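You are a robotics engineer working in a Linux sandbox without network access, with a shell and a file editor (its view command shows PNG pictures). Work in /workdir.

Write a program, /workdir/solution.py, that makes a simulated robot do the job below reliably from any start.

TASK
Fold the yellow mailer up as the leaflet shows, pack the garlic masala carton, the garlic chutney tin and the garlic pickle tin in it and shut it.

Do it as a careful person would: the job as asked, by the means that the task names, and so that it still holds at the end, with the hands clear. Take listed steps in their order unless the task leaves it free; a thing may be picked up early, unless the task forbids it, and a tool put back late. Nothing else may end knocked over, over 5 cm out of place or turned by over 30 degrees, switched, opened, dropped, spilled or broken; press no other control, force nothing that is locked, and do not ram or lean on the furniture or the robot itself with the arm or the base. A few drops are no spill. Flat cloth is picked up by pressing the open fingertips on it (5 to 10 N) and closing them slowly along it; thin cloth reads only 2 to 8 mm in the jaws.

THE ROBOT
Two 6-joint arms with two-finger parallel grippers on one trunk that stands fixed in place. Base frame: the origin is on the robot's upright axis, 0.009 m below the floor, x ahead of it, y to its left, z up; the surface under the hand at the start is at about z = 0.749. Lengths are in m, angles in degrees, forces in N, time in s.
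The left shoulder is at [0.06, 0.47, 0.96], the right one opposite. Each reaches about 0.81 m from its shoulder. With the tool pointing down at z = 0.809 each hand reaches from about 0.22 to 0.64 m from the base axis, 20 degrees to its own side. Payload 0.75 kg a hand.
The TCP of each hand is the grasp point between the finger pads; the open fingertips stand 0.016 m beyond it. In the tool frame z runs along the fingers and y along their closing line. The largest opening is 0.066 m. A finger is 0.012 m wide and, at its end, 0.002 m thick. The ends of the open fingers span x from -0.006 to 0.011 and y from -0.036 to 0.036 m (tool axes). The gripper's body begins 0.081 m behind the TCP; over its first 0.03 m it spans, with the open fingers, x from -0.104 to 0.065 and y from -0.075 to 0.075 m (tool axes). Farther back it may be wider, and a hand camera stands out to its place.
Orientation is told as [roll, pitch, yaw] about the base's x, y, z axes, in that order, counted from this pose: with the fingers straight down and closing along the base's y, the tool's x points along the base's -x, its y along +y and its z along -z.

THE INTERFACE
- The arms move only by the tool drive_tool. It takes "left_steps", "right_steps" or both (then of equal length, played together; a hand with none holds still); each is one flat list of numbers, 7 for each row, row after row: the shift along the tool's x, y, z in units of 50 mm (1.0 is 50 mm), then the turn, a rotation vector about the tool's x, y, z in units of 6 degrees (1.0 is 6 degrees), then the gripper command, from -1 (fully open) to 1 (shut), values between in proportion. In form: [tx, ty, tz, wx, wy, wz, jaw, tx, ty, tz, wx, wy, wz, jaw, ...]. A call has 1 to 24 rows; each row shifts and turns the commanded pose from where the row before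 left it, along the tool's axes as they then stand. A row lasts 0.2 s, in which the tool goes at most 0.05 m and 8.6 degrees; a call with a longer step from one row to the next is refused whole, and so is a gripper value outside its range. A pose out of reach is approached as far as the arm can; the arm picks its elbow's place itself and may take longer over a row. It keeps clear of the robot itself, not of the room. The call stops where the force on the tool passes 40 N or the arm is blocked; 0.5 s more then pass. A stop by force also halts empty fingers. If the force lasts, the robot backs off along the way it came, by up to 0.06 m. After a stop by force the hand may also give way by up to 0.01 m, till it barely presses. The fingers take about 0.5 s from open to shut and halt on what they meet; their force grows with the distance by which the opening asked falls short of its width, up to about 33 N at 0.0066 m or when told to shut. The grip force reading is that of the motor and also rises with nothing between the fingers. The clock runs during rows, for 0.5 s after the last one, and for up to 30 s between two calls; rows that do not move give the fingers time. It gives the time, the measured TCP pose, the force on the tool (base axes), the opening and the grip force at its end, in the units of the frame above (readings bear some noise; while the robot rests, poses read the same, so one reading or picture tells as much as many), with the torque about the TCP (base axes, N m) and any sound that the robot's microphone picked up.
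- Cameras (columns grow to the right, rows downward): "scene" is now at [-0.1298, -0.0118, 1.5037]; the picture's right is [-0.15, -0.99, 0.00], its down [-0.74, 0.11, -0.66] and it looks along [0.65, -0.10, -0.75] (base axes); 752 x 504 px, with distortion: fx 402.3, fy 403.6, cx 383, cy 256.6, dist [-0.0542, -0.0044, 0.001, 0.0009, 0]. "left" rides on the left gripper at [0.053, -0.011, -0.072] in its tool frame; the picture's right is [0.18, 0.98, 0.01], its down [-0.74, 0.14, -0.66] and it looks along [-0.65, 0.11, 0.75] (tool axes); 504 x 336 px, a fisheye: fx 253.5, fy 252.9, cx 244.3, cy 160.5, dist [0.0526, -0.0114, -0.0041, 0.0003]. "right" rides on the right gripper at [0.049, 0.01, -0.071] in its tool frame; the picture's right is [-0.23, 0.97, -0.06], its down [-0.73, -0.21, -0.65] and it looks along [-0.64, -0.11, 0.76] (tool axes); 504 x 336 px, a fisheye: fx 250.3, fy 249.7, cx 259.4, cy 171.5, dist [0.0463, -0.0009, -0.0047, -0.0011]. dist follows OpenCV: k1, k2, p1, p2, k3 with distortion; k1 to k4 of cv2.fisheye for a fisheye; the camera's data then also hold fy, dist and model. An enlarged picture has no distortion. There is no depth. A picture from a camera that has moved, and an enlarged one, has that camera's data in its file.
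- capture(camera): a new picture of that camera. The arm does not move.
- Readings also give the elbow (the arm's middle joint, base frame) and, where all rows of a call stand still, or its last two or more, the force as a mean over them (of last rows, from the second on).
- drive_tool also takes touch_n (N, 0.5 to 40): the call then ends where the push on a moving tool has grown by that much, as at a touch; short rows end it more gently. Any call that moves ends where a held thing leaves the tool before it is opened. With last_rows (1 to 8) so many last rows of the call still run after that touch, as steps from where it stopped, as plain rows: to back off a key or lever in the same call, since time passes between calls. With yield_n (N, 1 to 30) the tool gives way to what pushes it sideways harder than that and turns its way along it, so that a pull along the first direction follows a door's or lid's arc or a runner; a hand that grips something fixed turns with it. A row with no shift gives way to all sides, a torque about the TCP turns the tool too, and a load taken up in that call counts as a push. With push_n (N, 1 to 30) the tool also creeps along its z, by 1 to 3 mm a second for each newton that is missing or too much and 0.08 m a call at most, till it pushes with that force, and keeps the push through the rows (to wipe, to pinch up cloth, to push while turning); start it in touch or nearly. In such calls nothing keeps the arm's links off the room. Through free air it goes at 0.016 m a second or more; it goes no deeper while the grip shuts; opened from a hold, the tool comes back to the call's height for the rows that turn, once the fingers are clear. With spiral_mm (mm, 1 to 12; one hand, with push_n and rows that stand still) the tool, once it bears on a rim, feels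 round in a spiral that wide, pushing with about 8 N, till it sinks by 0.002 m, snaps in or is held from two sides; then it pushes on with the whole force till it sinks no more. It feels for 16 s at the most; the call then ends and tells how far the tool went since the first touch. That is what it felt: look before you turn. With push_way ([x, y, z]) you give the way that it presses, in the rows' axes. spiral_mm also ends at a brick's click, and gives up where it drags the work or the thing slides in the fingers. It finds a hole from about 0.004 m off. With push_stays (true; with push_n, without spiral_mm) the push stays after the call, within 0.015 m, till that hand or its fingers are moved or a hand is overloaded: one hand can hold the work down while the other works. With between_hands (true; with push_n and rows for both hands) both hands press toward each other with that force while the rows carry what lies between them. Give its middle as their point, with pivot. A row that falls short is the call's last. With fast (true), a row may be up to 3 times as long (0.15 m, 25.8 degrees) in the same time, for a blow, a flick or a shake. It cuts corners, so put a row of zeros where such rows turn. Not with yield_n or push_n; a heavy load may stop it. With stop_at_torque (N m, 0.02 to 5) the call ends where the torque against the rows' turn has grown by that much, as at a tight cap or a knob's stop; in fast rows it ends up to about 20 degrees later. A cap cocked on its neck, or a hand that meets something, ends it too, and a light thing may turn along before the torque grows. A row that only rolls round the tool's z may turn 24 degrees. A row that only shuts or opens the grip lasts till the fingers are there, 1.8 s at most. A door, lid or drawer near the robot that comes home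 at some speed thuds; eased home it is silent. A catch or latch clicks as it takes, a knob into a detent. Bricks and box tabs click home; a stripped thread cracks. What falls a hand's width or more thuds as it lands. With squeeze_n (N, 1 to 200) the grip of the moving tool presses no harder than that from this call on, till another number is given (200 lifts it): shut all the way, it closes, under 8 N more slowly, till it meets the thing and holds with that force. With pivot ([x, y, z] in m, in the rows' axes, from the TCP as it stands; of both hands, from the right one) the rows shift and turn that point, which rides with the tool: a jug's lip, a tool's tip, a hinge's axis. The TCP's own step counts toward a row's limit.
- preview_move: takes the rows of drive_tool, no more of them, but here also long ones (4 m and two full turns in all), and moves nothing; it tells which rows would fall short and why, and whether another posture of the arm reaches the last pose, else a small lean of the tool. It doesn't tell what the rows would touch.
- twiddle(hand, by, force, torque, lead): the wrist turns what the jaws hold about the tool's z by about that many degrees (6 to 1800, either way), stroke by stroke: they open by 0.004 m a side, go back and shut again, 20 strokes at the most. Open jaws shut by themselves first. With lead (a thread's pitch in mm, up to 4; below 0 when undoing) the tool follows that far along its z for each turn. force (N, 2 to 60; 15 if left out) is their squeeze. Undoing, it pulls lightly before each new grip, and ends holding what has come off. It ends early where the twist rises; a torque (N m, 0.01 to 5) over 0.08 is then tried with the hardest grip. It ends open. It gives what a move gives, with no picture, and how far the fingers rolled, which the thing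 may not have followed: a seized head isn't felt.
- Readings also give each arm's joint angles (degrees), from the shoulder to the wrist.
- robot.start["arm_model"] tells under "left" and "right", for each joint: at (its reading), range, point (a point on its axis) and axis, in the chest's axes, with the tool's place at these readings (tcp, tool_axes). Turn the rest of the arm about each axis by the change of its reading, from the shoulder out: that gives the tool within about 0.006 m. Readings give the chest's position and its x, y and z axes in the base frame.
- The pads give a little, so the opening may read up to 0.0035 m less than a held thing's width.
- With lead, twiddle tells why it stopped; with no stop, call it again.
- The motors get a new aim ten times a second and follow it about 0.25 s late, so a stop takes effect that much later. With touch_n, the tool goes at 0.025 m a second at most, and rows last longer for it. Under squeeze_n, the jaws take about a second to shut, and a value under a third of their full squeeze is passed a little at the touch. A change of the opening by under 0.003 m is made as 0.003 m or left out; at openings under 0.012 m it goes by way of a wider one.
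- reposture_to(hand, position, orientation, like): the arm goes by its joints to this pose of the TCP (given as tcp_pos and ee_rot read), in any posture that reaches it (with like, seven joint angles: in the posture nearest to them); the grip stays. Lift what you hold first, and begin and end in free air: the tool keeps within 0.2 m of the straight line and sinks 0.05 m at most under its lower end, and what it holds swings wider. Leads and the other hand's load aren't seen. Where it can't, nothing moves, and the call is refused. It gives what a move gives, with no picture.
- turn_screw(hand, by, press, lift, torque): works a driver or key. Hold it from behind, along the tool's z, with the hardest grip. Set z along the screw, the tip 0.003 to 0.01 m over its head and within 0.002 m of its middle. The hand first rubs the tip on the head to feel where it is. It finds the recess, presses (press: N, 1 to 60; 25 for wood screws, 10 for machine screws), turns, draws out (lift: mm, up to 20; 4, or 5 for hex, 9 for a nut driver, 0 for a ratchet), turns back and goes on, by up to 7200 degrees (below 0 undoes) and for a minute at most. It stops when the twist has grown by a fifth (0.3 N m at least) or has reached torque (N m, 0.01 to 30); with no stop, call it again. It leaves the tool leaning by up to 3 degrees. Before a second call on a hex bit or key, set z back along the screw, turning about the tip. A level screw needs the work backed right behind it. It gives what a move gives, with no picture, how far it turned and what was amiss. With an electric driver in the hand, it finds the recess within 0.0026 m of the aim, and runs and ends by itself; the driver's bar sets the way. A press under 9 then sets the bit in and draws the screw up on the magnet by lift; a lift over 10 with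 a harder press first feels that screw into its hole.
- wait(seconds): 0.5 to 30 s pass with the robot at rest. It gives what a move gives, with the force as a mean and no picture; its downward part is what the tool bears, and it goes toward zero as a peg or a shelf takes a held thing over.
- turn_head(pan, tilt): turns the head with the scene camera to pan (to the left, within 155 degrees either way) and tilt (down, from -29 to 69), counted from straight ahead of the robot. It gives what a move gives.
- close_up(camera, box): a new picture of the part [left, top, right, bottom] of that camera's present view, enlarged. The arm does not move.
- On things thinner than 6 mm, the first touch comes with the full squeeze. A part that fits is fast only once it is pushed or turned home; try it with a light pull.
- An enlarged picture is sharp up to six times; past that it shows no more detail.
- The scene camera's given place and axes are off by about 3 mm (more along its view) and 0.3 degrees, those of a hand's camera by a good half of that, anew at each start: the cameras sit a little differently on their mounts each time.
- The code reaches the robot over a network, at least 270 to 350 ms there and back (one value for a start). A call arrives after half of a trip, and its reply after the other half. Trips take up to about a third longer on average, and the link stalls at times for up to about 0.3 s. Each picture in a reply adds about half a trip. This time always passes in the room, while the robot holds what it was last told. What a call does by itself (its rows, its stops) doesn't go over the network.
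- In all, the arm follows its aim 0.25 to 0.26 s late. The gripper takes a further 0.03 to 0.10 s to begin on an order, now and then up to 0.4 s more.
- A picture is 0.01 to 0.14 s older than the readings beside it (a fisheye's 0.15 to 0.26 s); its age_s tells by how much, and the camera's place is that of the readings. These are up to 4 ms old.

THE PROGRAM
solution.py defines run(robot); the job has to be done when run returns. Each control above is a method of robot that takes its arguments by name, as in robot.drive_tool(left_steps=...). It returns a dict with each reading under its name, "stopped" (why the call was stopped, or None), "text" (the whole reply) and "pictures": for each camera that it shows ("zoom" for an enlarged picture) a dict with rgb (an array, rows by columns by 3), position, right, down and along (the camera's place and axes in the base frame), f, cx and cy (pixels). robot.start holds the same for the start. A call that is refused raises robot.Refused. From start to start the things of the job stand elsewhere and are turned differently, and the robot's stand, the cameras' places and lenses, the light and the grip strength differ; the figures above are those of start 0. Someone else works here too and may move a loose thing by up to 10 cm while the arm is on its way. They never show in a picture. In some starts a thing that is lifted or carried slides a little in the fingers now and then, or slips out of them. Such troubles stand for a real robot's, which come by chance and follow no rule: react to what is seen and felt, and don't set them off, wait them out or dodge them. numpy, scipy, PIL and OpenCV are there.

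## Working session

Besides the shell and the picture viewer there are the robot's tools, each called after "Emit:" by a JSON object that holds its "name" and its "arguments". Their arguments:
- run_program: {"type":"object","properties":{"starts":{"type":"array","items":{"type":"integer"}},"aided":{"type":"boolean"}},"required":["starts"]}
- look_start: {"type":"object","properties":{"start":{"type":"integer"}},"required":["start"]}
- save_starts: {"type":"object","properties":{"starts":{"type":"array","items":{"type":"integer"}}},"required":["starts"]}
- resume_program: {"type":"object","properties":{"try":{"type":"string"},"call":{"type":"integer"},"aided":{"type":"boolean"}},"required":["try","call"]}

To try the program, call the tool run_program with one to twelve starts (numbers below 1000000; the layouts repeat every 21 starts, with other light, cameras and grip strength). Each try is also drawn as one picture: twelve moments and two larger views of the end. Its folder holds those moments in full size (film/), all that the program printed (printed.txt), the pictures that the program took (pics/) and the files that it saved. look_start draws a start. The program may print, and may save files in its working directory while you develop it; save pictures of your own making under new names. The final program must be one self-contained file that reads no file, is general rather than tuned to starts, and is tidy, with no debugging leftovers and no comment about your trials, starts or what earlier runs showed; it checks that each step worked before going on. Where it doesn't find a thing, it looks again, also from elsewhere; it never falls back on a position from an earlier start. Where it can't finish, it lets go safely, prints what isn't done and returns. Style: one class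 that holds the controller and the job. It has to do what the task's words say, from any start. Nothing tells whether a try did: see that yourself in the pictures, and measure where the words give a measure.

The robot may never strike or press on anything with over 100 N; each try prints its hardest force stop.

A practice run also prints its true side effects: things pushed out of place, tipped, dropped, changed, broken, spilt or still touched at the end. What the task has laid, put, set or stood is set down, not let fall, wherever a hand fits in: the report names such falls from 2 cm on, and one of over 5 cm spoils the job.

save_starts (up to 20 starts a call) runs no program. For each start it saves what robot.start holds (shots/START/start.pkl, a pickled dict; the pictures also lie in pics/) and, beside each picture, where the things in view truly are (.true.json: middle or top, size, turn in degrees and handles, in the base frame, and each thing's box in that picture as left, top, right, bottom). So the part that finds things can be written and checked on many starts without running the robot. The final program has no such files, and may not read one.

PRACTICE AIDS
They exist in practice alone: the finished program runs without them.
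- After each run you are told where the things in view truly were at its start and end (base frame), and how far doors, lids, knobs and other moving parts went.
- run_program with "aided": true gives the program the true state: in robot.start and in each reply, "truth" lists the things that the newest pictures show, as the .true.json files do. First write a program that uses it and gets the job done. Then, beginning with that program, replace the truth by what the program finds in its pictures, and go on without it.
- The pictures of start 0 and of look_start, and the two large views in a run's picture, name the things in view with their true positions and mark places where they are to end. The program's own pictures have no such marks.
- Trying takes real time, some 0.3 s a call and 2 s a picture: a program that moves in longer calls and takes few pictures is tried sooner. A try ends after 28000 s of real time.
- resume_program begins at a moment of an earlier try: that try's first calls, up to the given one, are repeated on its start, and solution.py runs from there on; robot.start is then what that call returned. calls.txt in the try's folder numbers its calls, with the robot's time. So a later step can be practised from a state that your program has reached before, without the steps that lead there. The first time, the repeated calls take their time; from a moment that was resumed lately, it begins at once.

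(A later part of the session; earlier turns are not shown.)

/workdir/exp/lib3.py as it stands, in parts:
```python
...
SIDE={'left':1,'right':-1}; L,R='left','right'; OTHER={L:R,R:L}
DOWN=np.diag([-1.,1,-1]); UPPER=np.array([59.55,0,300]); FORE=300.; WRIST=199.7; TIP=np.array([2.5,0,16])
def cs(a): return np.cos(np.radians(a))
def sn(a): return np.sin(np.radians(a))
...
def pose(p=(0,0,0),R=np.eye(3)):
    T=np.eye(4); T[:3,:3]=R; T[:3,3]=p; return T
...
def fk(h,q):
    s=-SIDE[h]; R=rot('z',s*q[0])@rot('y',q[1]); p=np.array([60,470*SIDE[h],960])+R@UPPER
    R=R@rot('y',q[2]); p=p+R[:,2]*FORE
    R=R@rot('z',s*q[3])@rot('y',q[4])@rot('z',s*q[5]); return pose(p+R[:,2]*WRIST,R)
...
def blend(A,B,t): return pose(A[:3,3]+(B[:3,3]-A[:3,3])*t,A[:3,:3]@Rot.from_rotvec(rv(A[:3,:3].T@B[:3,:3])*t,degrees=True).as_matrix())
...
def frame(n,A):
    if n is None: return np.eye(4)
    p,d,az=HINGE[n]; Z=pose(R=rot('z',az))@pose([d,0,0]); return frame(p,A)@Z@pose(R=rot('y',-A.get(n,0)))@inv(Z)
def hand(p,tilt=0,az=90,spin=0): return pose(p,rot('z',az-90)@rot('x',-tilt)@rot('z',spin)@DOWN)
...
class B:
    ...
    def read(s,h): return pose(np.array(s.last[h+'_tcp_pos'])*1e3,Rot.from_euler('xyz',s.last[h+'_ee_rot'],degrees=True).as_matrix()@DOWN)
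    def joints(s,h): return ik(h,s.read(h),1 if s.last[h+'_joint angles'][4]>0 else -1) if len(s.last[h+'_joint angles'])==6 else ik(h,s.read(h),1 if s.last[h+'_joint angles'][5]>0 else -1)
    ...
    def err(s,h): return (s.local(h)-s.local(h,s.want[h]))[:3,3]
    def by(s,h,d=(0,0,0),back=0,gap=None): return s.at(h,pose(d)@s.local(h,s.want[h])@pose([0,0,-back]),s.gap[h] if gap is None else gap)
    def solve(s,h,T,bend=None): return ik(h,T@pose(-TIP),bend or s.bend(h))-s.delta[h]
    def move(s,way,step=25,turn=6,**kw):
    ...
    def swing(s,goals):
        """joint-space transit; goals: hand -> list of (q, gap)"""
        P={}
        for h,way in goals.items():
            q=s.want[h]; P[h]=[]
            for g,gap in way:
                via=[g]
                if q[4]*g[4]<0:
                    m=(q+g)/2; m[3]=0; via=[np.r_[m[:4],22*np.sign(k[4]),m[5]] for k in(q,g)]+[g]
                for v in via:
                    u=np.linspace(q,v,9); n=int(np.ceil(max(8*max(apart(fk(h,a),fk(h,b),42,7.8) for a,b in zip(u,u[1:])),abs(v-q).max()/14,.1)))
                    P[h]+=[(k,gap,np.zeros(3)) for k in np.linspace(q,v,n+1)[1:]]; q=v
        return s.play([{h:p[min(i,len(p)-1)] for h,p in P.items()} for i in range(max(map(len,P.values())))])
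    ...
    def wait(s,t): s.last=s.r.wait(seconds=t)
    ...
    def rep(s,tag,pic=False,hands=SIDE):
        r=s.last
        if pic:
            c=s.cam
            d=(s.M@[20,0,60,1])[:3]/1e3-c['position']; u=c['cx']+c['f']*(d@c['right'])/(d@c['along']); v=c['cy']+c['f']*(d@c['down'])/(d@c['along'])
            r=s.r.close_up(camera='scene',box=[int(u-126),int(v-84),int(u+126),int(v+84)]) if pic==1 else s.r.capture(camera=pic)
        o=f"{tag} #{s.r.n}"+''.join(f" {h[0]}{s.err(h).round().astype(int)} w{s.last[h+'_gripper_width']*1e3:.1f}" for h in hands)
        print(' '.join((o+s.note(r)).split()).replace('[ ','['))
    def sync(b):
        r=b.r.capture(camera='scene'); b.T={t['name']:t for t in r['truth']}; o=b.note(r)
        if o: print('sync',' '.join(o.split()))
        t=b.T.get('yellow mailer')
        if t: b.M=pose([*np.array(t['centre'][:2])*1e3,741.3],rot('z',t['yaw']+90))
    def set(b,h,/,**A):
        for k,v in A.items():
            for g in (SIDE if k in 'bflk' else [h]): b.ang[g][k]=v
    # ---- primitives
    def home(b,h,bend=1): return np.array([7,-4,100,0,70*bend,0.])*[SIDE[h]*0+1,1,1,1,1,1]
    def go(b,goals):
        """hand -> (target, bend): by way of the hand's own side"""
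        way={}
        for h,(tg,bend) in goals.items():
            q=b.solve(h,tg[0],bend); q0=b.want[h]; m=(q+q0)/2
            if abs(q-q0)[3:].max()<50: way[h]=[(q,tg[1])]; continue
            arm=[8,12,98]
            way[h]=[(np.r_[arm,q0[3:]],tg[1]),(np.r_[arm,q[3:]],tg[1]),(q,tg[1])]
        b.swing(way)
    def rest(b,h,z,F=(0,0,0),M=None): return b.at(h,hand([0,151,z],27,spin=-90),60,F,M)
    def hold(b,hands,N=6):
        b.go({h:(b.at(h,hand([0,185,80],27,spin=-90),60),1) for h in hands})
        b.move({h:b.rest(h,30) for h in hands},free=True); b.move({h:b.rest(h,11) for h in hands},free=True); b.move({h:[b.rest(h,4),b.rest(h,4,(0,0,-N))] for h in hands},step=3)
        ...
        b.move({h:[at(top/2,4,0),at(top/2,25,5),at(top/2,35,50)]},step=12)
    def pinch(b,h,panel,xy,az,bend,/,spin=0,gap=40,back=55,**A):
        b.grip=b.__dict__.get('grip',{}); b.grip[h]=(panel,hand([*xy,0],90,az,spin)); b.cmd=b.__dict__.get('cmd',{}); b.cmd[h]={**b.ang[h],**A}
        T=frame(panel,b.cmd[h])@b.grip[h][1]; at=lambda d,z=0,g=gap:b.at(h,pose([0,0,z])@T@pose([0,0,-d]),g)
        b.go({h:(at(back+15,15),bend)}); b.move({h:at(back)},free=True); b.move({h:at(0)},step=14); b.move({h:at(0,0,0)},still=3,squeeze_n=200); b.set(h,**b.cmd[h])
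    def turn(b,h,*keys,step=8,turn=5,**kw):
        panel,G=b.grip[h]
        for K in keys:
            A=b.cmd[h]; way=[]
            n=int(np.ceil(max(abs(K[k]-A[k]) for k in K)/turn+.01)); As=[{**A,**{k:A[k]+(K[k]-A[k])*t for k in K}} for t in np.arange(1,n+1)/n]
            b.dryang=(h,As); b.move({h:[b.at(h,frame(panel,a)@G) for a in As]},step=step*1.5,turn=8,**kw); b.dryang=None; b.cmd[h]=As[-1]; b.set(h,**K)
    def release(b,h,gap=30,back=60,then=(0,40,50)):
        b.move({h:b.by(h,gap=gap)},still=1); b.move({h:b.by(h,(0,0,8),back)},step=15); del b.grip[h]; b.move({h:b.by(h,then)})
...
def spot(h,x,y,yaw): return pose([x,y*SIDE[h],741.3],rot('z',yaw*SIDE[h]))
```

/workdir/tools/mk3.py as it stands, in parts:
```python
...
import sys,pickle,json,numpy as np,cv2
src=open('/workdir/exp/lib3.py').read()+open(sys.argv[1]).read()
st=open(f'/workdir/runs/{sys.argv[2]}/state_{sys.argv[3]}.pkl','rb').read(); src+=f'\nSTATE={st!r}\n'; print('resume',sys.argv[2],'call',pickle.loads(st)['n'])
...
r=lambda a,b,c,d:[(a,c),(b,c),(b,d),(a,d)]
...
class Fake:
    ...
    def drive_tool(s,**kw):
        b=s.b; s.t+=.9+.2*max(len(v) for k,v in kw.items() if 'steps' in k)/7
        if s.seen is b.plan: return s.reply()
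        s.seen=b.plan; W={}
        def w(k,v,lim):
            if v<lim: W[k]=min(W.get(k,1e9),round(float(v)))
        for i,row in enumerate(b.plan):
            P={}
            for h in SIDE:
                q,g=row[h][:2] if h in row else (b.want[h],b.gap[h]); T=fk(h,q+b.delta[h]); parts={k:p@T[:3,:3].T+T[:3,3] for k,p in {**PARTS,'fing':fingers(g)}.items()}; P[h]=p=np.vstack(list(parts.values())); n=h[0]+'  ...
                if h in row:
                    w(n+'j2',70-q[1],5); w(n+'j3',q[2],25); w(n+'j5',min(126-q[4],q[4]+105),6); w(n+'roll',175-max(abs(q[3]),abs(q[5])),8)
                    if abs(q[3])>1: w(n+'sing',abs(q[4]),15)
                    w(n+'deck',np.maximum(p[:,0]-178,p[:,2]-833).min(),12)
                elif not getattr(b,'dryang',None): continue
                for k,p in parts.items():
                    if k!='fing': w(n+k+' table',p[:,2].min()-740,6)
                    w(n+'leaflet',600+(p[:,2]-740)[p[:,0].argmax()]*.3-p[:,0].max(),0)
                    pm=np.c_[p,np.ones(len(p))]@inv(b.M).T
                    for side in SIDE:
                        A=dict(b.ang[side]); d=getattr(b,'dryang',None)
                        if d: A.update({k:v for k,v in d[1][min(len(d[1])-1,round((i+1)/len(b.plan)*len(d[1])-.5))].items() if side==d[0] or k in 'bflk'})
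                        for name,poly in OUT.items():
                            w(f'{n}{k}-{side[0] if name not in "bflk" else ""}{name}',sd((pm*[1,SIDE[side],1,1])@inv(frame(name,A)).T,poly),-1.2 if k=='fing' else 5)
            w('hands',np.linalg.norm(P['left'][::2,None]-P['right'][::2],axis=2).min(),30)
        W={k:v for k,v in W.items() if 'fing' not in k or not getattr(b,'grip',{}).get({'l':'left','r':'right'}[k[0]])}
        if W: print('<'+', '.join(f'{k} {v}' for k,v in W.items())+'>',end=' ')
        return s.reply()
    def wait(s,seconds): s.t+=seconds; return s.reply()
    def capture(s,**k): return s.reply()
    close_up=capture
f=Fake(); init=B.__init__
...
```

```bash
cd /workdir && python - <<'E'
s=open('exp/lib3.py').read()
i=s.index("    def rest(b,h"); j=s.index("    def pinch(")
s=s[:i]+'''    def park(b,h): b.swing({h:[(np.r_[8,12,98,b.want[h][3:]],b.gap[h])]})
    def hold(b,h,x=0,y=153,N=8,tilt=27):
        at=lambda z,dy=0,F=0:b.at(h,hand([x,y+dy,z],tilt,spin=-90),56,(0,0,-F))
        b.go({h:(at(80,35),1)}); b.move({h:at(30)},free=True); b.move({h:at(11)},free=True); b.move({h:[at(4),at(4,0,N)]},step=3)
    def unhold(b,h,park=True):
        b.move({h:[b.by(h,(0,0,12)),b.by(h,(0,30,65))]},step=15)
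        if park: b.park(h)
    def lift(b,h,x,y,r,key,top=60,N=3):
        at=lambda a,du,dz,N=0:b.at(h,hand([x,y+r*cs(a)+du,r*sn(a)+dz],7),0,(0,-N,0))
        b.go({h:(at(0,25,70),1)})
        for k in range(4):
            b.move({h:at(0,10,20)},free=True,squeeze_n=200); b.move({h:at(0,9,5)},free=True); b.move({h:at(0,9,-3.5-k)},step=3); z0=-3.5-k+b.err(h)[2]; b.rep(f'land {z0:.1f}',0,[h])
            b.move({h:at(0,2,z0-1.5,N)},step=2); b.rep('push',0,[h]); b.move({h:at(0,2,z0+4,N)},step=1)
            b.move({h:[at(a,2,z0,N*np.interp(a,(0,20,60),(1,1,.6))) for a in np.linspace(0,top,6)[1:]]},step=3); b.rep('lift',0,[h])
            b.move({h:[at(top/2,4,0),at(top/2,25,5),at(top/2,35,50)]},step=12); b.sync()
            if DRY: b.set(h,**{key:top/2})
            if b.ang[h][key]>top/4: return
        raise SystemExit
    def carry(b,h,M):
        panel,G=b.grip[h]; M0=b.M; T=frame(panel,b.cmd[h])@G; b.carrying=True
        b.move({h:[b.at(h,T,M=blend(M0,M,t)) for t in np.linspace(0,1,5)[1:]]},step=12,turn=4); b.M=M; b.carrying=False
'''+s[j:]
s=s.replace("b.move({h:at(back)},free=True); b.move({h:at(0)},step=14);","b.move({h:at(back)},free=True); b.move({h:at(0)},step=14); b.rep('open',0,[h]);")
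open('exp/lib3.py','w').write(s)
s=open('tools/mk3.py').read()
s=s.replace("for side in SIDE:\n","for side in ([] if getattr(b,'carrying',0) else SIDE):\n")
open('tools/mk3.py','w').write(s)
E
cat > exp/e11.py <<'E'
def prep(b): pass
def over(b,h,w,M,top=141):
    e=w+'e'
    b.turn(h,{w:70,e:20}); b.rep('70',0,[h]); b.turn(h,{w:110,e:0},{w:top,e:-16}); b.rep('top',1,[h]); b.turn(h,{w:top-6}); b.carry(h,M); b.turn(h,{w:top}); b.wait(15); b.rep('held',0,[h])
    b.turn(h,{w:84,e:5}); b.release(h); b.sync()
def back0(b,h=R): b.hold(OTHER[h],90,90); b.sync(); b.lift(h,88,95,56,'be')
def back(b,h=R):
    b.pinch(h,'be',(103,120),60,-1,be=45,b=9); b.unhold(OTHER[h]); b.rep('pinched',1,[h]); b.carry(h,spot(h,340,20,5)); b.rep('carried',0,[h]); over(b,h,'b',spot(OTHER[h],395,70,-24))
def front0(b,h=L): b.hold(OTHER[h]); b.sync(); b.lift(h,-88,95,56,'fe')
def front(b,h=L):
    b.pinch(h,'fe',(-103,120),132,1,fe=52,f=5); b.unhold(OTHER[h]); b.rep('pinched',1,[h]); over(b,h,'f',spot(h,342,0,0))
def bear(b,h):
    b.pinch(h,'be',(101,128),58,-1); b.rep('pinched',0,[h]); a=b.ang[h]['b']; b.turn(h,dict(be=40,b=a),dict(be=70,b=75)); b.rep('70',0); b.turn(h,dict(be=132)); b.rep('top',1); b.wait(15); b.turn(h,dict(be=80,b=77)); b.release(h,back=30,then=(-10,40,50)); b.sync()
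def fear(b,h):
    b.pinch(h,'fe',(-101,125),180,1,back=40); b.rep('pinched',0,[h]); b.turn(h,dict(fe=136)); b.rep('top',1); b.wait(15); b.turn(h,dict(fe=82)); b.release(h,back=50); b.sync()
def ears_l(b): b.hold(R); b.sync(); bear(b,L); fear(b,L)
def ears_r(b): b.unhold(R,False); b.hold(L); b.sync(); bear(b,R); fear(b,R); b.rep('end',1)
STEPS=[prep,back0,back,front0,front,ears_l,ears_r]
E
export OMP_NUM_THREADS=1; python tools/mk3.py exp/e11.py 018_start3 prep
```

```text
resume 018_start3 call 27
land -3.5 | push | lift | MARK back0
<r roll 5, r leaflet -6> <r roll 6, r leaflet -8> <r roll 7, r leaflet -6> open | <r roll 8> pinched | carried | 70 | top | held | MARK back
<r sing 13> <r sing 10> <r sing 10> land -3.5 | push | lift | MARK front0
open | <r sing 10> pinched | 70 | top | held | MARK front
open | pinched | 70 | top | open | pinched | top | MARK ears_l
open | pinched | 70 | top | <r cam-f 2> <r cam-f 2> <r cam-f 4> open | pinched | top | end | MARK ears_r
time 393
```

```bash
cd /workdir && sed -i "s/def front0(b,h=L): b.hold(OTHER\[h\])/def front0(b,h=L): b.hold(OTHER[h],-8,tilt=14)/" exp/e11.py; export OMP_NUM_THREADS=1; python tools/mk3.py exp/e11.py 018_start3 prep | sed -n 4,5p
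```

```text
land -3.5 | push | lift | MARK front0
open | pinched | 70 | top | held | MARK front
```

Emit:
{"name": "resume_program", "arguments": {"try": "018_start3", "call": 27, "aided": true}}

```text
start 3: the program ran to its end; ended at 446 s after 146 calls; force stops 0; side effects: parcel left side is still touched; parcel left roll is still touched; picture: runs/032_start3/film.png
truly, at the start (base frame, m): yellow mailer middle [0.341, 0.027, 0.741], turned -94.0 degrees; garlic masala carton middle [0.335, 0.349, 0.75], turned -116.0 degrees; yellow mailer inside top [0.345, 0.027, 0.743], turned -94.0 degrees; garlic chutney tin middle [0.393, -0.288, 0.749], turned -113.0 degrees; garlic pickle tin middle [0.505, -0.345, 0.751], turned 167.0 degrees; yellow mailer left outer wall middle [0.35, 0.157, 0.741], turned to 0.0 degrees (shut 90.0, open 0.0); yellow mailer left wall top middle [0.353, 0.192, 0.741], turned to 0.0 degrees (shut 90.0, open 0.0); yellow mailer left front ear middle [0.258, 0.156, 0.741], turned to -0.0 degrees (shut 90.0, open 0.0); yellow mailer right inner wall middle [0.328, -0.171, 0.741], turned to 0.0 degrees (shut 90.0, open 0.0); yellow mailer right wall top middle [0.33, -0.137, 0.741], turned to 0.0 degrees (shut 90.0, open 0.0); yellow mailer front wall middle [0.249, 0.034, 0.741], turned to 0.0 degrees (shut 90.0, open 0.0); yellow mailer left back ear middle [0.441, 0.143, 0.741], turned to 0.0 degrees (shut 90.0, open 0.0); yellow mailer right outer wall middle [0.332, -0.102, 0.741], turned to 0.0 degrees (shut 90.0, open 0.0); yellow mailer left inner wall middle [0.355, 0.226, 0.741], turned to 0.0 degrees (shut 90.0, open 0.0); yellow mailer back wall middle [0.434, 0.021, 0.741], turned to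 -0.0 degrees (shut 90.0, open 0.0); yellow mailer right front ear middle [0.241, -0.089, 0.741], turned to -0.0 degrees (shut 90.0, open 0.0)
truly, at the end (base frame, m): yellow mailer middle [0.396, 0.066, 0.741], turned -112.0 degrees; garlic masala carton middle [0.335, 0.349, 0.75], turned -116.0 degrees; yellow mailer inside top [0.4, 0.064, 0.743], turned -112.0 degrees; garlic chutney tin middle [0.399, -0.447, 0.749], turned -112.0 degrees; garlic pickle tin middle [0.505, -0.345, 0.751], turned 167.0 degrees; yellow mailer left wall top middle [0.457, 0.219, 0.741], turned to 0.5 degrees (shut 90.0, open 0.0); yellow mailer left outer wall middle [0.444, 0.187, 0.741], turned to -0.0 degrees (shut 90.0, open 0.0); yellow mailer left inner wall middle [0.47, 0.251, 0.742], turned to -0.0 degrees (shut 90.0, open 0.0); yellow mailer left back ear middle [0.476, 0.143, 0.778], turned to 77.6 degrees (shut 90.0, open 0.0); yellow mailer left front ear middle [0.356, 0.211, 0.752], turned to 23.2 degrees (shut 90.0, open 0.0); yellow mailer right lid wing middle [0.448, -0.074, 0.859], turned to -0.3 degrees (shut 90.0, open 0.0); yellow mailer right back ear middle [0.4, -0.051, 0.778], turned to 63.5 degrees (shut 90.0, open 0.0); yellow mailer left lid wing middle [0.53, 0.131, 0.859], turned to 0.5 degrees (shut 90.0, open 0.0); yellow mailer right wall top middle [0.335, -0.087, 0.741], turned to 1.1 degrees (shut 90.0, open 0.0); yellow mailer right inner wall middle [0.322, -0.119, 0.742], turned to 0.4 degrees (shut 90.0, open 0.0); yellow mailer right outer wall middle [0.348, -0.055, 0.741], turned to 0.0 degrees (shut 90.0, open 0.0)
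truly, parts that move: yellow mailer left outer wall turns from 90 (shut) to 0 (open) degrees: 0 at the start, 0 to 0.7 on the way, -0 at the end; yellow mailer left wall top turns from 90 (shut) to 0 (open) degrees: 0 at the start, -0.2 to 0.7 on the way, 0.5 at the end; yellow mailer left front ear turns from 90 (shut) to 0 (open) degrees: -0 at the start, -0 to 66.2 on the way, 23.2 at the end; yellow mailer right inner wall turns from 90 (shut) to 0 (open) degrees: 0 at the start, 0 to 0.4 on the way, 0.4 at the end; yellow mailer right wall top turns from 90 (shut) to 0 (open) degrees: 0 at the start, 0 to 1.7 on the way, 1.1 at the end; yellow mailer front wall turns from 90 (shut) to 0 (open) degrees: 0 at the start, 0 to 1.3 on the way, 0 at the end; yellow mailer left back ear turns from 90 (shut) to 0 (open) degrees: 0 at the start, -1.1 to 130.7 on the way, 77.6 at the end; yellow mailer right outer wall turns from 90 (shut) to 0 (open) degrees: 0 at the start, -1.6 to 2 on the way, 0 at the end
sync M[0 0 0] y0
land -1.9 #37 r[1 -2 2] w0.0 M[0 0 0] y0
push #38 r[0 0 2] w0.0 M[0 0 0] y0
lift #40 r[1 -3 3] w0.0 M[1 0 0] y1 Rbe63
sync M[1 0 0] y1 Rbe30
MARK back0 42
open #46 r[-2 -1 -1] w40.0 M[-2 2 0] y-1 Rbe32
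pinched #50 r[-1 0 -4] w1.8 M[-8 -1 1] y3 b3 Rbe45
carried #51 r[-1 1 -1] w1.8 M[-9 -4 2] y3 t1
70 #52 r[0 1 3] w2.1 M[-15 -9 2] y8 t1 b62 Rbe27
top #55 r[-1 0 2] w1.8 M[-11 0 2] y4 t1 b137 Rbe-13
held #59 r[1 2 2] w1.8 M[-6 -2 2] y4 t1
sync M[-1 -2 0] y3 b79 Rbe5
MARK back 64
sync M[1 1 0] y0
land -0.6 #74 l[-3 1 3] w0.0 M[0 0 0] y0
push #75 l[1 0 2] w0.0 M[0 -1 0] y0
lift #77 l[2 -5 2] w0.0 M[0 -1 0] y0 Lfe66
sync M[ 0 -1 0] y0 Lfe31
MARK front0 79
open #83 l[1 -2 0] w39.8 M[3 0 0] y-1 Lfe12
pinched #87 l[2 -2 0] w0.0 M[2 -2 0] y-1 Lfe23
70 #88 l[1 -3 -1] w0.0 M[2 -2 0] y-1
top #91 l[1 -3 -2] w0.0 M[2 -2 0] y-1
held #95 l[-1 -1 -1] w0.0 M[53 67 0] y-22
sync M[53 67 0] y-22
MARK front 100
sync M[0 0 0] y-0
open #110 l[-1 -2 -2] w40.0 M[0 0 0] y-0
pinched #111 l[-1 -2 -1] w1.8 M[0 0 0] y-0
70 #113 l[-1 0 -2] w1.8 r[0 -2 1] w55.6 M[0 0 2] y-0 t1 b75 Lbe68
top #115 l[-1 2 -2] w1.8 r[0 -2 1] w55.6 M[1 0 3] y-0 t1 Lbe131
sync M[1 0 0] y-0 Lbe78
  ! ["left hand out of reach, approached as far as the arm can: row 15 (row 15: the arm would meet the robot's body; short by 0.023 m and 4.0 degrees)"]
open #126 l[0 0 0] w39.8 M[0 0 0] y-0
pinched #127 l[0 0 0] w32.8 M[0 0 0] y-0
top #129 l[0 0 0] w0.0 r[0 -2 1] w55.9 M[0 0 0] y-0
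sync M[0 0 0] y-0
MARK ears_l 135
sync M[-1 -1 0] y-0
open #146 r[-1 0 0] w39.8 M[0 0 0] y-0
pinched #147 r[0 0 0] w1.8 M[0 0 0] y-0
70 #149 l[4 0 1] w55.9 r[-5 -1 1] w1.8 M[0 0 0] y-0 Rbe68
  ! ['right hand out of reach, approached as far as the arm can: row 9 (row 9: joint 2 at its end (1 is at the shoulder); short by 0.002 m and 4.0 degrees)']
top #151 l[3 1 1] w55.9 r[0 0 0] w1.8 M[0 0 0] y-0 Rbe108
sync M[0 0 0] y-0 Rbe64
  ! ['right hand out of reach, approached as far as the arm can: row 9 (row 9: joint 2 at its end (1 is at the shoulder); short by 0.011 m and 1.0 degrees)']
open #163 r[0 0 0] w40.0 M[1 0 0] y-0
pinched #164 r[0 0 0] w34.1 M[1 0 0] y-0
top #166 l[4 1 1] w55.9 r[0 0 0] w0.0 M[1 0 0] y-0
sync M[1 0 0] y-0 b72
end #173 l[4 1 1] w55.9 r[-11 -2 1] w29.9 M[0 0 0] y-0
MARK ears_r 173
```

```bash
cd /workdir && python - <<'E'
s=open('exp/lib3.py').read()
i=s.index("        T=frame(panel,b.cmd[h])@b.grip[h][1]; at="); j=s.index("    def turn(")
s=s[:i]+'''        T=frame(panel,b.cmd[h])@b.grip[h][1]; N=frame(panel,b.ang[h])@b.grip[h][1]
        def at(d,z=0,g=gap):
            p=(N@[0,0,-d,1])[:3]; p[2]=z+max(p[2],4+abs(T[2,1])*gap/2); return b.at(h,pose(p,T[:3,:3]),g)
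        b.go({h:(at(back+15,25),bend)}); b.move({h:at(back)},free=True); b.move({h:[at(25),at(0)]},step=14); b.rep('open',0,[h]); b.move({h:at(0,0,8)},still=1,squeeze_n=200); b.move({h:b.at(h,T)},still=2); b.set(h,**b.cmd[h])
        if b.last[h+'_gripper_width']<.0008 and not DRY: b.rep('MISSED',1); raise SystemExit
'''+s[j:]
open('exp/lib3.py','w').write(s)
s=open('exp/e11.py').read()
s=s.replace("fe=52,f=5","fe=54").replace("e:-16","e:-24").replace("top=141","top=143")
open('exp/e11.py','w').write(s)
E
export OMP_NUM_THREADS=1; python tools/mk3.py exp/e11.py 032_start3 front0
```

```text
resume 032_start3 call 79
open | pinched | 70 | top | held | MARK front
open | pinched | 70 | top | open | pinched | top | MARK ears_l
open | pinched | 70 | top | <r cam-f 2> <r cam-f 2> <r cam-f 4> open | pinched | top | end | MARK ears_r
time 277
```

Emit:
{"name": "resume_program", "arguments": {"try": "032_start3", "call": 79, "aided": true}}

```text
start 3: the program ran to its end; ended at 259 s after 31 calls; force stops 0; side effects: parcel left back ear is still touched; parcel right side is still touched; picture: runs/033_start3/film.png
truly, at the start (base frame, m): yellow mailer middle [0.341, 0.027, 0.741], turned -94.0 degrees; garlic masala carton middle [0.335, 0.349, 0.75], turned -116.0 degrees; yellow mailer inside top [0.345, 0.027, 0.743], turned -94.0 degrees; garlic chutney tin middle [0.393, -0.288, 0.749], turned -113.0 degrees; garlic pickle tin middle [0.505, -0.345, 0.751], turned 167.0 degrees; yellow mailer left outer wall middle [0.35, 0.157, 0.741], turned to 0.0 degrees (shut 90.0, open 0.0); yellow mailer left wall top middle [0.353, 0.192, 0.741], turned to 0.0 degrees (shut 90.0, open 0.0); yellow mailer left front ear middle [0.258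, 0.156, 0.741], turned to -0.0 degrees (shut 90.0, open 0.0); yellow mailer right inner wall middle [0.328, -0.171, 0.741], turned to 0.0 degrees (shut 90.0, open 0.0); yellow mailer right wall top middle [0.33, -0.137, 0.741], turned to 0.0 degrees (shut 90.0, open 0.0); yellow mailer front wall middle [0.249, 0.034, 0.741], turned to 0.0 degrees (shut 90.0, open 0.0); yellow mailer left back ear middle [0.441, 0.143, 0.741], turned to 0.0 degrees (shut 90.0, open 0.0); yellow mailer right outer wall middle [0.332, -0.102, 0.741], turned to 0.0 degrees (shut 90.0, open 0.0); yellow mailer left inner wall middle [0.355, 0.226, 0.741], turned to 0.0 degrees (shut 90.0, open 0.0); yellow mailer back wall middle [0.434, 0.021, 0.741], turned to -0.0 degrees (shut 90.0, open 0.0); yellow mailer right front ear middle [0.241, -0.089, 0.741], turned to -0.0 degrees (shut 90.0, open 0.0)
truly, at the end (base frame, m): yellow mailer middle [0.343, 0.0, 0.742], turned -89.0 degrees; garlic masala carton middle [0.335, 0.349, 0.75], turned -116.0 degrees; yellow mailer inside top [0.347, 0.0, 0.744], turned -89.0 degrees; garlic chutney tin middle [0.399, -0.447, 0.749], turned -112.0 degrees; yellow mailer right wall top middle [0.345, -0.164, 0.741], turned to 1.9 degrees (shut 90.0, open 0.0); yellow mailer right outer wall middle [0.345, -0.13, 0.742], turned to -2.3 degrees (shut 90.0, open 0.0); yellow mailer right inner wall middle [0.346, -0.199, 0.742], turned to 0.5 degrees (shut 90.0, open 0.0); yellow mailer left back ear middle [0.417, 0.124, 0.768], turned to -5.1 degrees (shut 90.0, open 0.0); yellow mailer right front ear middle [0.279, -0.123, 0.773], turned to -1.0 degrees (shut 90.0, open 0.0); yellow mailer left lid wing middle [0.451, 0.113, 0.855], turned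 to 0.5 degrees (shut 90.0, open 0.0); yellow mailer right back ear middle [0.416, -0.121, 0.772], turned to 4.5 degrees (shut 90.0, open 0.0); yellow mailer left wall top middle [0.341, 0.165, 0.741], turned to 0.0 degrees (shut 90.0, open 0.0); yellow mailer left outer wall middle [0.341, 0.13, 0.741], turned to 0.6 degrees (shut 90.0, open 0.0); yellow mailer left inner wall middle [0.34, 0.199, 0.741], turned to -0.1 degrees (shut 90.0, open 0.0); yellow mailer right lid wing middle [0.455, -0.107, 0.857], turned to 0.0 degrees (shut 90.0, open 0.0); yellow mailer left front ear middle [0.278, 0.122, 0.771], turned to 4.0 degrees (shut 90.0, open 0.0)
truly, parts that move: yellow mailer left outer wall turns from 90 (shut) to 0 (open) degrees: 0 at the start, 0 to 1.2 on the way, 0.6 at the end; yellow mailer left wall top turns from 90 (shut) to 0 (open) degrees: 0 at the start, -0.1 to 0 on the way, 0 at the end; yellow mailer left front ear turns from 90 (shut) to 0 (open) degrees: -0 at the start, -23.3 to 66.2 on the way, 4 at the end; yellow mailer right inner wall turns from 90 (shut) to 0 (open) degrees: 0 at the start, 0 to 0.5 on the way, 0.5 at the end; yellow mailer right wall top turns from 90 (shut) to 0 (open) degrees: 0 at the start, 0 to 1.9 on the way, 1.9 at the end; yellow mailer front wall turns from 90 (shut) to 0 (open) degrees: 0 at the start, 0 to 139.9 on the way, 82.4 at the end; yellow mailer left back ear turns from 90 (shut) to 0 (open) degrees: 0 at the start, -5.1 to 0.6 on the way, -5.1 at the end; yellow mailer right outer wall turns from 90 (shut) to 0 (open) degrees: 0 at the start, -2.3 to 2 on the way, -2.3 at the end
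open #83 l[2 -1 1] w40.0 M[0 0 0] y0
pinched #88 l[3 0 0] w1.8 M[1 -2 1] y0 Lfe52
70 #89 l[1 2 1] w1.8 M[-3 0 2] y-3 t2 f66 Lfe18
top #92 l[1 -1 2] w2.1 M[-3 -1 1] y-2 f140 Lfe-23 Rfe-6
held #96 l[3 2 2] w1.8 M[3 2 2] y-1 t2 b77
sync M[1 0 0] y1 f82 Lfe4
MARK front 101
sync M[0 0 0] y0 Rfe-1
  ! ["left hand out of reach, approached as far as the arm can: row 22 (row 22: the arm can't take that pose from this posture; short by 0.004 m and 1.0 degrees)"]
open #109 l[0 0 0] w39.8 M[0 0 0] y0
  !joints left [20.7, 41.9, 0.0, 103.6, -102.0, -57.2, 55.0] [  23.7   42.9  103.6   78.6   57.5 -124.5]
```

```bash
cd /workdir && python - <<'E'
s=open('exp/lib3.py').read()
i=s.index("                via=[g]\n"); j=s.index("                for v in via:")
s=s[:i]+s[j:].replace("for v in via:","for v in [g]:",1)
i=s.index("    def home("); j=s.index("    def park(")
s=s[:i]+'''    def go(b,goals):
        for h,(tg,bend) in goals.items():
            q=b.solve(h,tg[0],bend); q0=b.want[h]; arm=[8,12,98]; g=tg[1]
            if bend!=b.bend(h):
                m=(q[5]+q0[5])/2; b.swing({h:[(np.r_[arm,q0[3:]],g),(np.r_[arm,0,-25*bend,m],g)]})
                b.want[h]=k=np.r_[arm,0,25*bend,m]; T=fk(h,k)
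                b.last=b.r.reposture_to(hand=h,position=list(T[:3,3]/1e3),orientation=list(Rot.from_matrix(T[:3,:3]@DOWN).as_euler('xyz',degrees=True)),like=[float(x) for x in np.insert(k,2,0)]); b.aim[h]=T
                if not DRY: print('repost',b.joints(h)-k)
                b.swing({h:[(np.r_[arm,q[3:]],g),(q,g)]})
            elif abs(q-q0)[3:].max()<50: b.swing({h:[(q,g)]})
            else: b.swing({h:[(np.r_[arm,q0[3:]],g),(np.r_[arm,q[3:]],g),(q,g)]})
'''+s[j:]
open('exp/lib3.py','w').write(s)
s=open('tools/mk3.py').read()
s=s.replace("close_up=capture","close_up=reposture_to=capture")
open('tools/mk3.py','w').write(s)
E
export OMP_NUM_THREADS=1; python tools/mk3.py exp/e11.py 033_start3 front
```

```text
resume 033_start3 call 101
open | pinched | 70 | top | open | pinched | top | MARK ears_l
open | pinched | 70 | top | <r cam-f 2, r cam-rfe 5> <r cam-f 2, r cam-rfe 5> <r cam-f 4> open | pinched | top | end | MARK ears_r
time 215
```

Emit:
{"name": "resume_program", "arguments": {"try": "033_start3", "call": 101, "aided": true}}

```text
start 3: the program ran to its end; ended at 469 s after 81 calls; force stops 0; side effects: parcel left side is still touched; picture: runs/034_start3/film.png
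truly, at the start (base frame, m): yellow mailer middle [0.341, 0.027, 0.741], turned -94.0 degrees; garlic masala carton middle [0.335, 0.349, 0.75], turned -116.0 degrees; yellow mailer inside top [0.345, 0.027, 0.743], turned -94.0 degrees; garlic chutney tin middle [0.393, -0.288, 0.749], turned -113.0 degrees; garlic pickle tin middle [0.505, -0.345, 0.751], turned 167.0 degrees; yellow mailer left outer wall middle [0.35, 0.157, 0.741], turned to 0.0 degrees (shut 90.0, open 0.0); yellow mailer left wall top middle [0.353, 0.192, 0.741], turned to 0.0 degrees (shut 90.0, open 0.0); yellow mailer left front ear middle [0.258, 0.156, 0.741], turned to -0.0 degrees (shut 90.0, open 0.0); yellow mailer right inner wall middle [0.328, -0.171, 0.741], turned to 0.0 degrees (shut 90.0, open 0.0); yellow mailer right wall top middle [0.33, -0.137, 0.741], turned to 0.0 degrees (shut 90.0, open 0.0); yellow mailer front wall middle [0.249, 0.034, 0.741], turned to 0.0 degrees (shut 90.0, open 0.0); yellow mailer left back ear middle [0.441, 0.143, 0.741], turned to 0.0 degrees (shut 90.0, open 0.0); yellow mailer right outer wall middle [0.332, -0.102, 0.741], turned to 0.0 degrees (shut 90.0, open 0.0); yellow mailer left inner wall middle [0.355, 0.226, 0.741], turned to 0.0 degrees (shut 90.0, open 0.0); yellow mailer back wall middle [0.434, 0.021, 0.741], turned to -0.0 degrees (shut 90.0, open 0.0); yellow mailer right front ear middle [0.241, -0.089, 0.741], turned to -0.0 degrees (shut 90.0, open 0.0)
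truly, at the end (base frame, m): yellow mailer middle [0.34, -0.002, 0.741], turned -91.0 degrees; garlic masala carton middle [0.335, 0.349, 0.75], turned -116.0 degrees; yellow mailer inside top [0.344, -0.002, 0.743], turned -91.0 degrees; garlic chutney tin middle [0.399, -0.447, 0.749], turned -112.0 degrees; garlic pickle tin middle [0.505, -0.345, 0.751], turned 167.0 degrees; yellow mailer left wall top middle [0.343, 0.163, 0.741], turned to 1.3 degrees (shut 90.0, open 0.0); yellow mailer left outer wall middle [0.342, 0.128, 0.741], turned to -0.0 degrees (shut 90.0, open 0.0); yellow mailer left inner wall middle [0.343, 0.197, 0.742], turned to -0.1 degrees (shut 90.0, open 0.0); yellow mailer left back ear middle [0.384, 0.098, 0.777], turned to 77.7 degrees (shut 90.0, open 0.0); yellow mailer left front ear middle [0.303, 0.098, 0.775], turned to 81.1 degrees (shut 90.0, open 0.0); yellow mailer right front ear middle [0.299, -0.101, 0.775], turned to 80.9 degrees (shut 90.0, open 0.0); yellow mailer right lid wing middle [0.428, -0.114, 0.862], turned to 0.0 degrees (shut 90.0, open 0.0); yellow mailer left lid wing middle [0.432, 0.107, 0.862], turned to 0.5 degrees (shut 90.0, open 0.0); yellow mailer right back ear middle [0.38, -0.103, 0.777], turned to 78.2 degrees (shut 90.0, open 0.0); yellow mailer right outer wall middle [0.337, -0.132, 0.742], turned to 0.3 degrees (shut 90.0, open 0.0); yellow mailer right wall top middle [0.337, -0.167, 0.742], turned to 0.9 degrees (shut 90.0, open 0.0)
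truly, parts that move: yellow mailer left outer wall turns from 90 (shut) to 0 (open) degrees: 0 at the start, -1.8 to 1.2 on the way, -0 at the end; yellow mailer left wall top turns from 90 (shut) to 0 (open) degrees: 0 at the start, -0.1 to 1.7 on the way, 1.3 at the end; yellow mailer left front ear turns from 90 (shut) to 0 (open) degrees: -0 at the start, -23.3 to 136.2 on the way, 81.1 at the end; yellow mailer right inner wall turns from 90 (shut) to 0 (open) degrees: 0 at the start, 0 to 0.5 on the way, 0.5 at the end; yellow mailer right wall top turns from 90 (shut) to 0 (open) degrees: 0 at the start, 0 to 1 on the way, 0.9 at the end; yellow mailer front wall turns from 90 (shut) to 0 (open) degrees: 0 at the start, 0 to 139.9 on the way, 81.9 at the end; yellow mailer left back ear turns from 90 (shut) to 0 (open) degrees: 0 at the start, -1.1 to 130.7 on the way, 77.7 at the end; yellow mailer right outer wall turns from 90 (shut) to 0 (open) degrees: 0 at the start, -0.3 to 0.5 on the way, 0.3 at the end
sync M[0 1 0] y0 Rfe-1
repost [-0.1  0.5  0.1  1.   0.8 -0.9]
open #111 l[-2 1 -3] w39.8 M[0 0 0] y0
pinched #113 l[-1 1 -3] w1.8 M[0 0 0] y0
70 #115 l[-1 2 -5] w1.8 r[0 -1 0] w55.9 M[2 -1 1] y-1 Lbe70
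top #117 l[-4 -2 -5] w1.8 r[0 -2 1] w55.9 M[0 0 1] y0 b74 Lbe131
sync M[ 1 -1 0] y-1 Lbe78
repost [-0.1  0.3  0.2 -1.1 -0.3  1.2]
open #129 l[0 0 -1] w39.8 M[0 0 0] y0
pinched #131 l[1 0 -2] w1.8 M[0 0 0] y0
top #134 l[0 1 -2] w1.8 r[1 -2 0] w55.9 M[0 0 0] y0 b77 Lfe136
sync M[0 0 0] y0 Lfe81
MARK ears_l 140
sync M[ 0 -1 0] y0
repost [-0.   0.4  0.2  0.7  0.6 -0.7]
open #152 r[-4 1 -2] w39.8 M[0 0 0] y0
pinched #154 r[-1 1 -3] w1.8 M[-1 0 1] y0
70 #156 l[1 -2 0] w55.9 r[-4 -3 -1] w1.8 M[-1 0 1] y0 Rbe69
top #158 l[1 -2 0] w55.9 r[-5 -3 -3] w1.8 M[-1 0 0] y0 Rbe132
sync M[-1 0 0] y0 Rbe78
repost [-0.1  0.4  0.2 -0.3  0.   0.6]
open #170 r[0 0 0] w39.8 M[0 0 0] y0
pinched #172 r[0 1 -1] w1.8 M[0 0 0] y0
top #175 l[1 -3 0] w55.6 r[-3 -4 0] w1.8 M[-3 -1 2] y-1 Rfe136
sync M[-3 -1 0] y-1 Rfe81
end #182 l[1 -3 0] w55.6 r[-2 0 -1] w29.9 M[0 0 0] y-0
MARK ears_r 182
```

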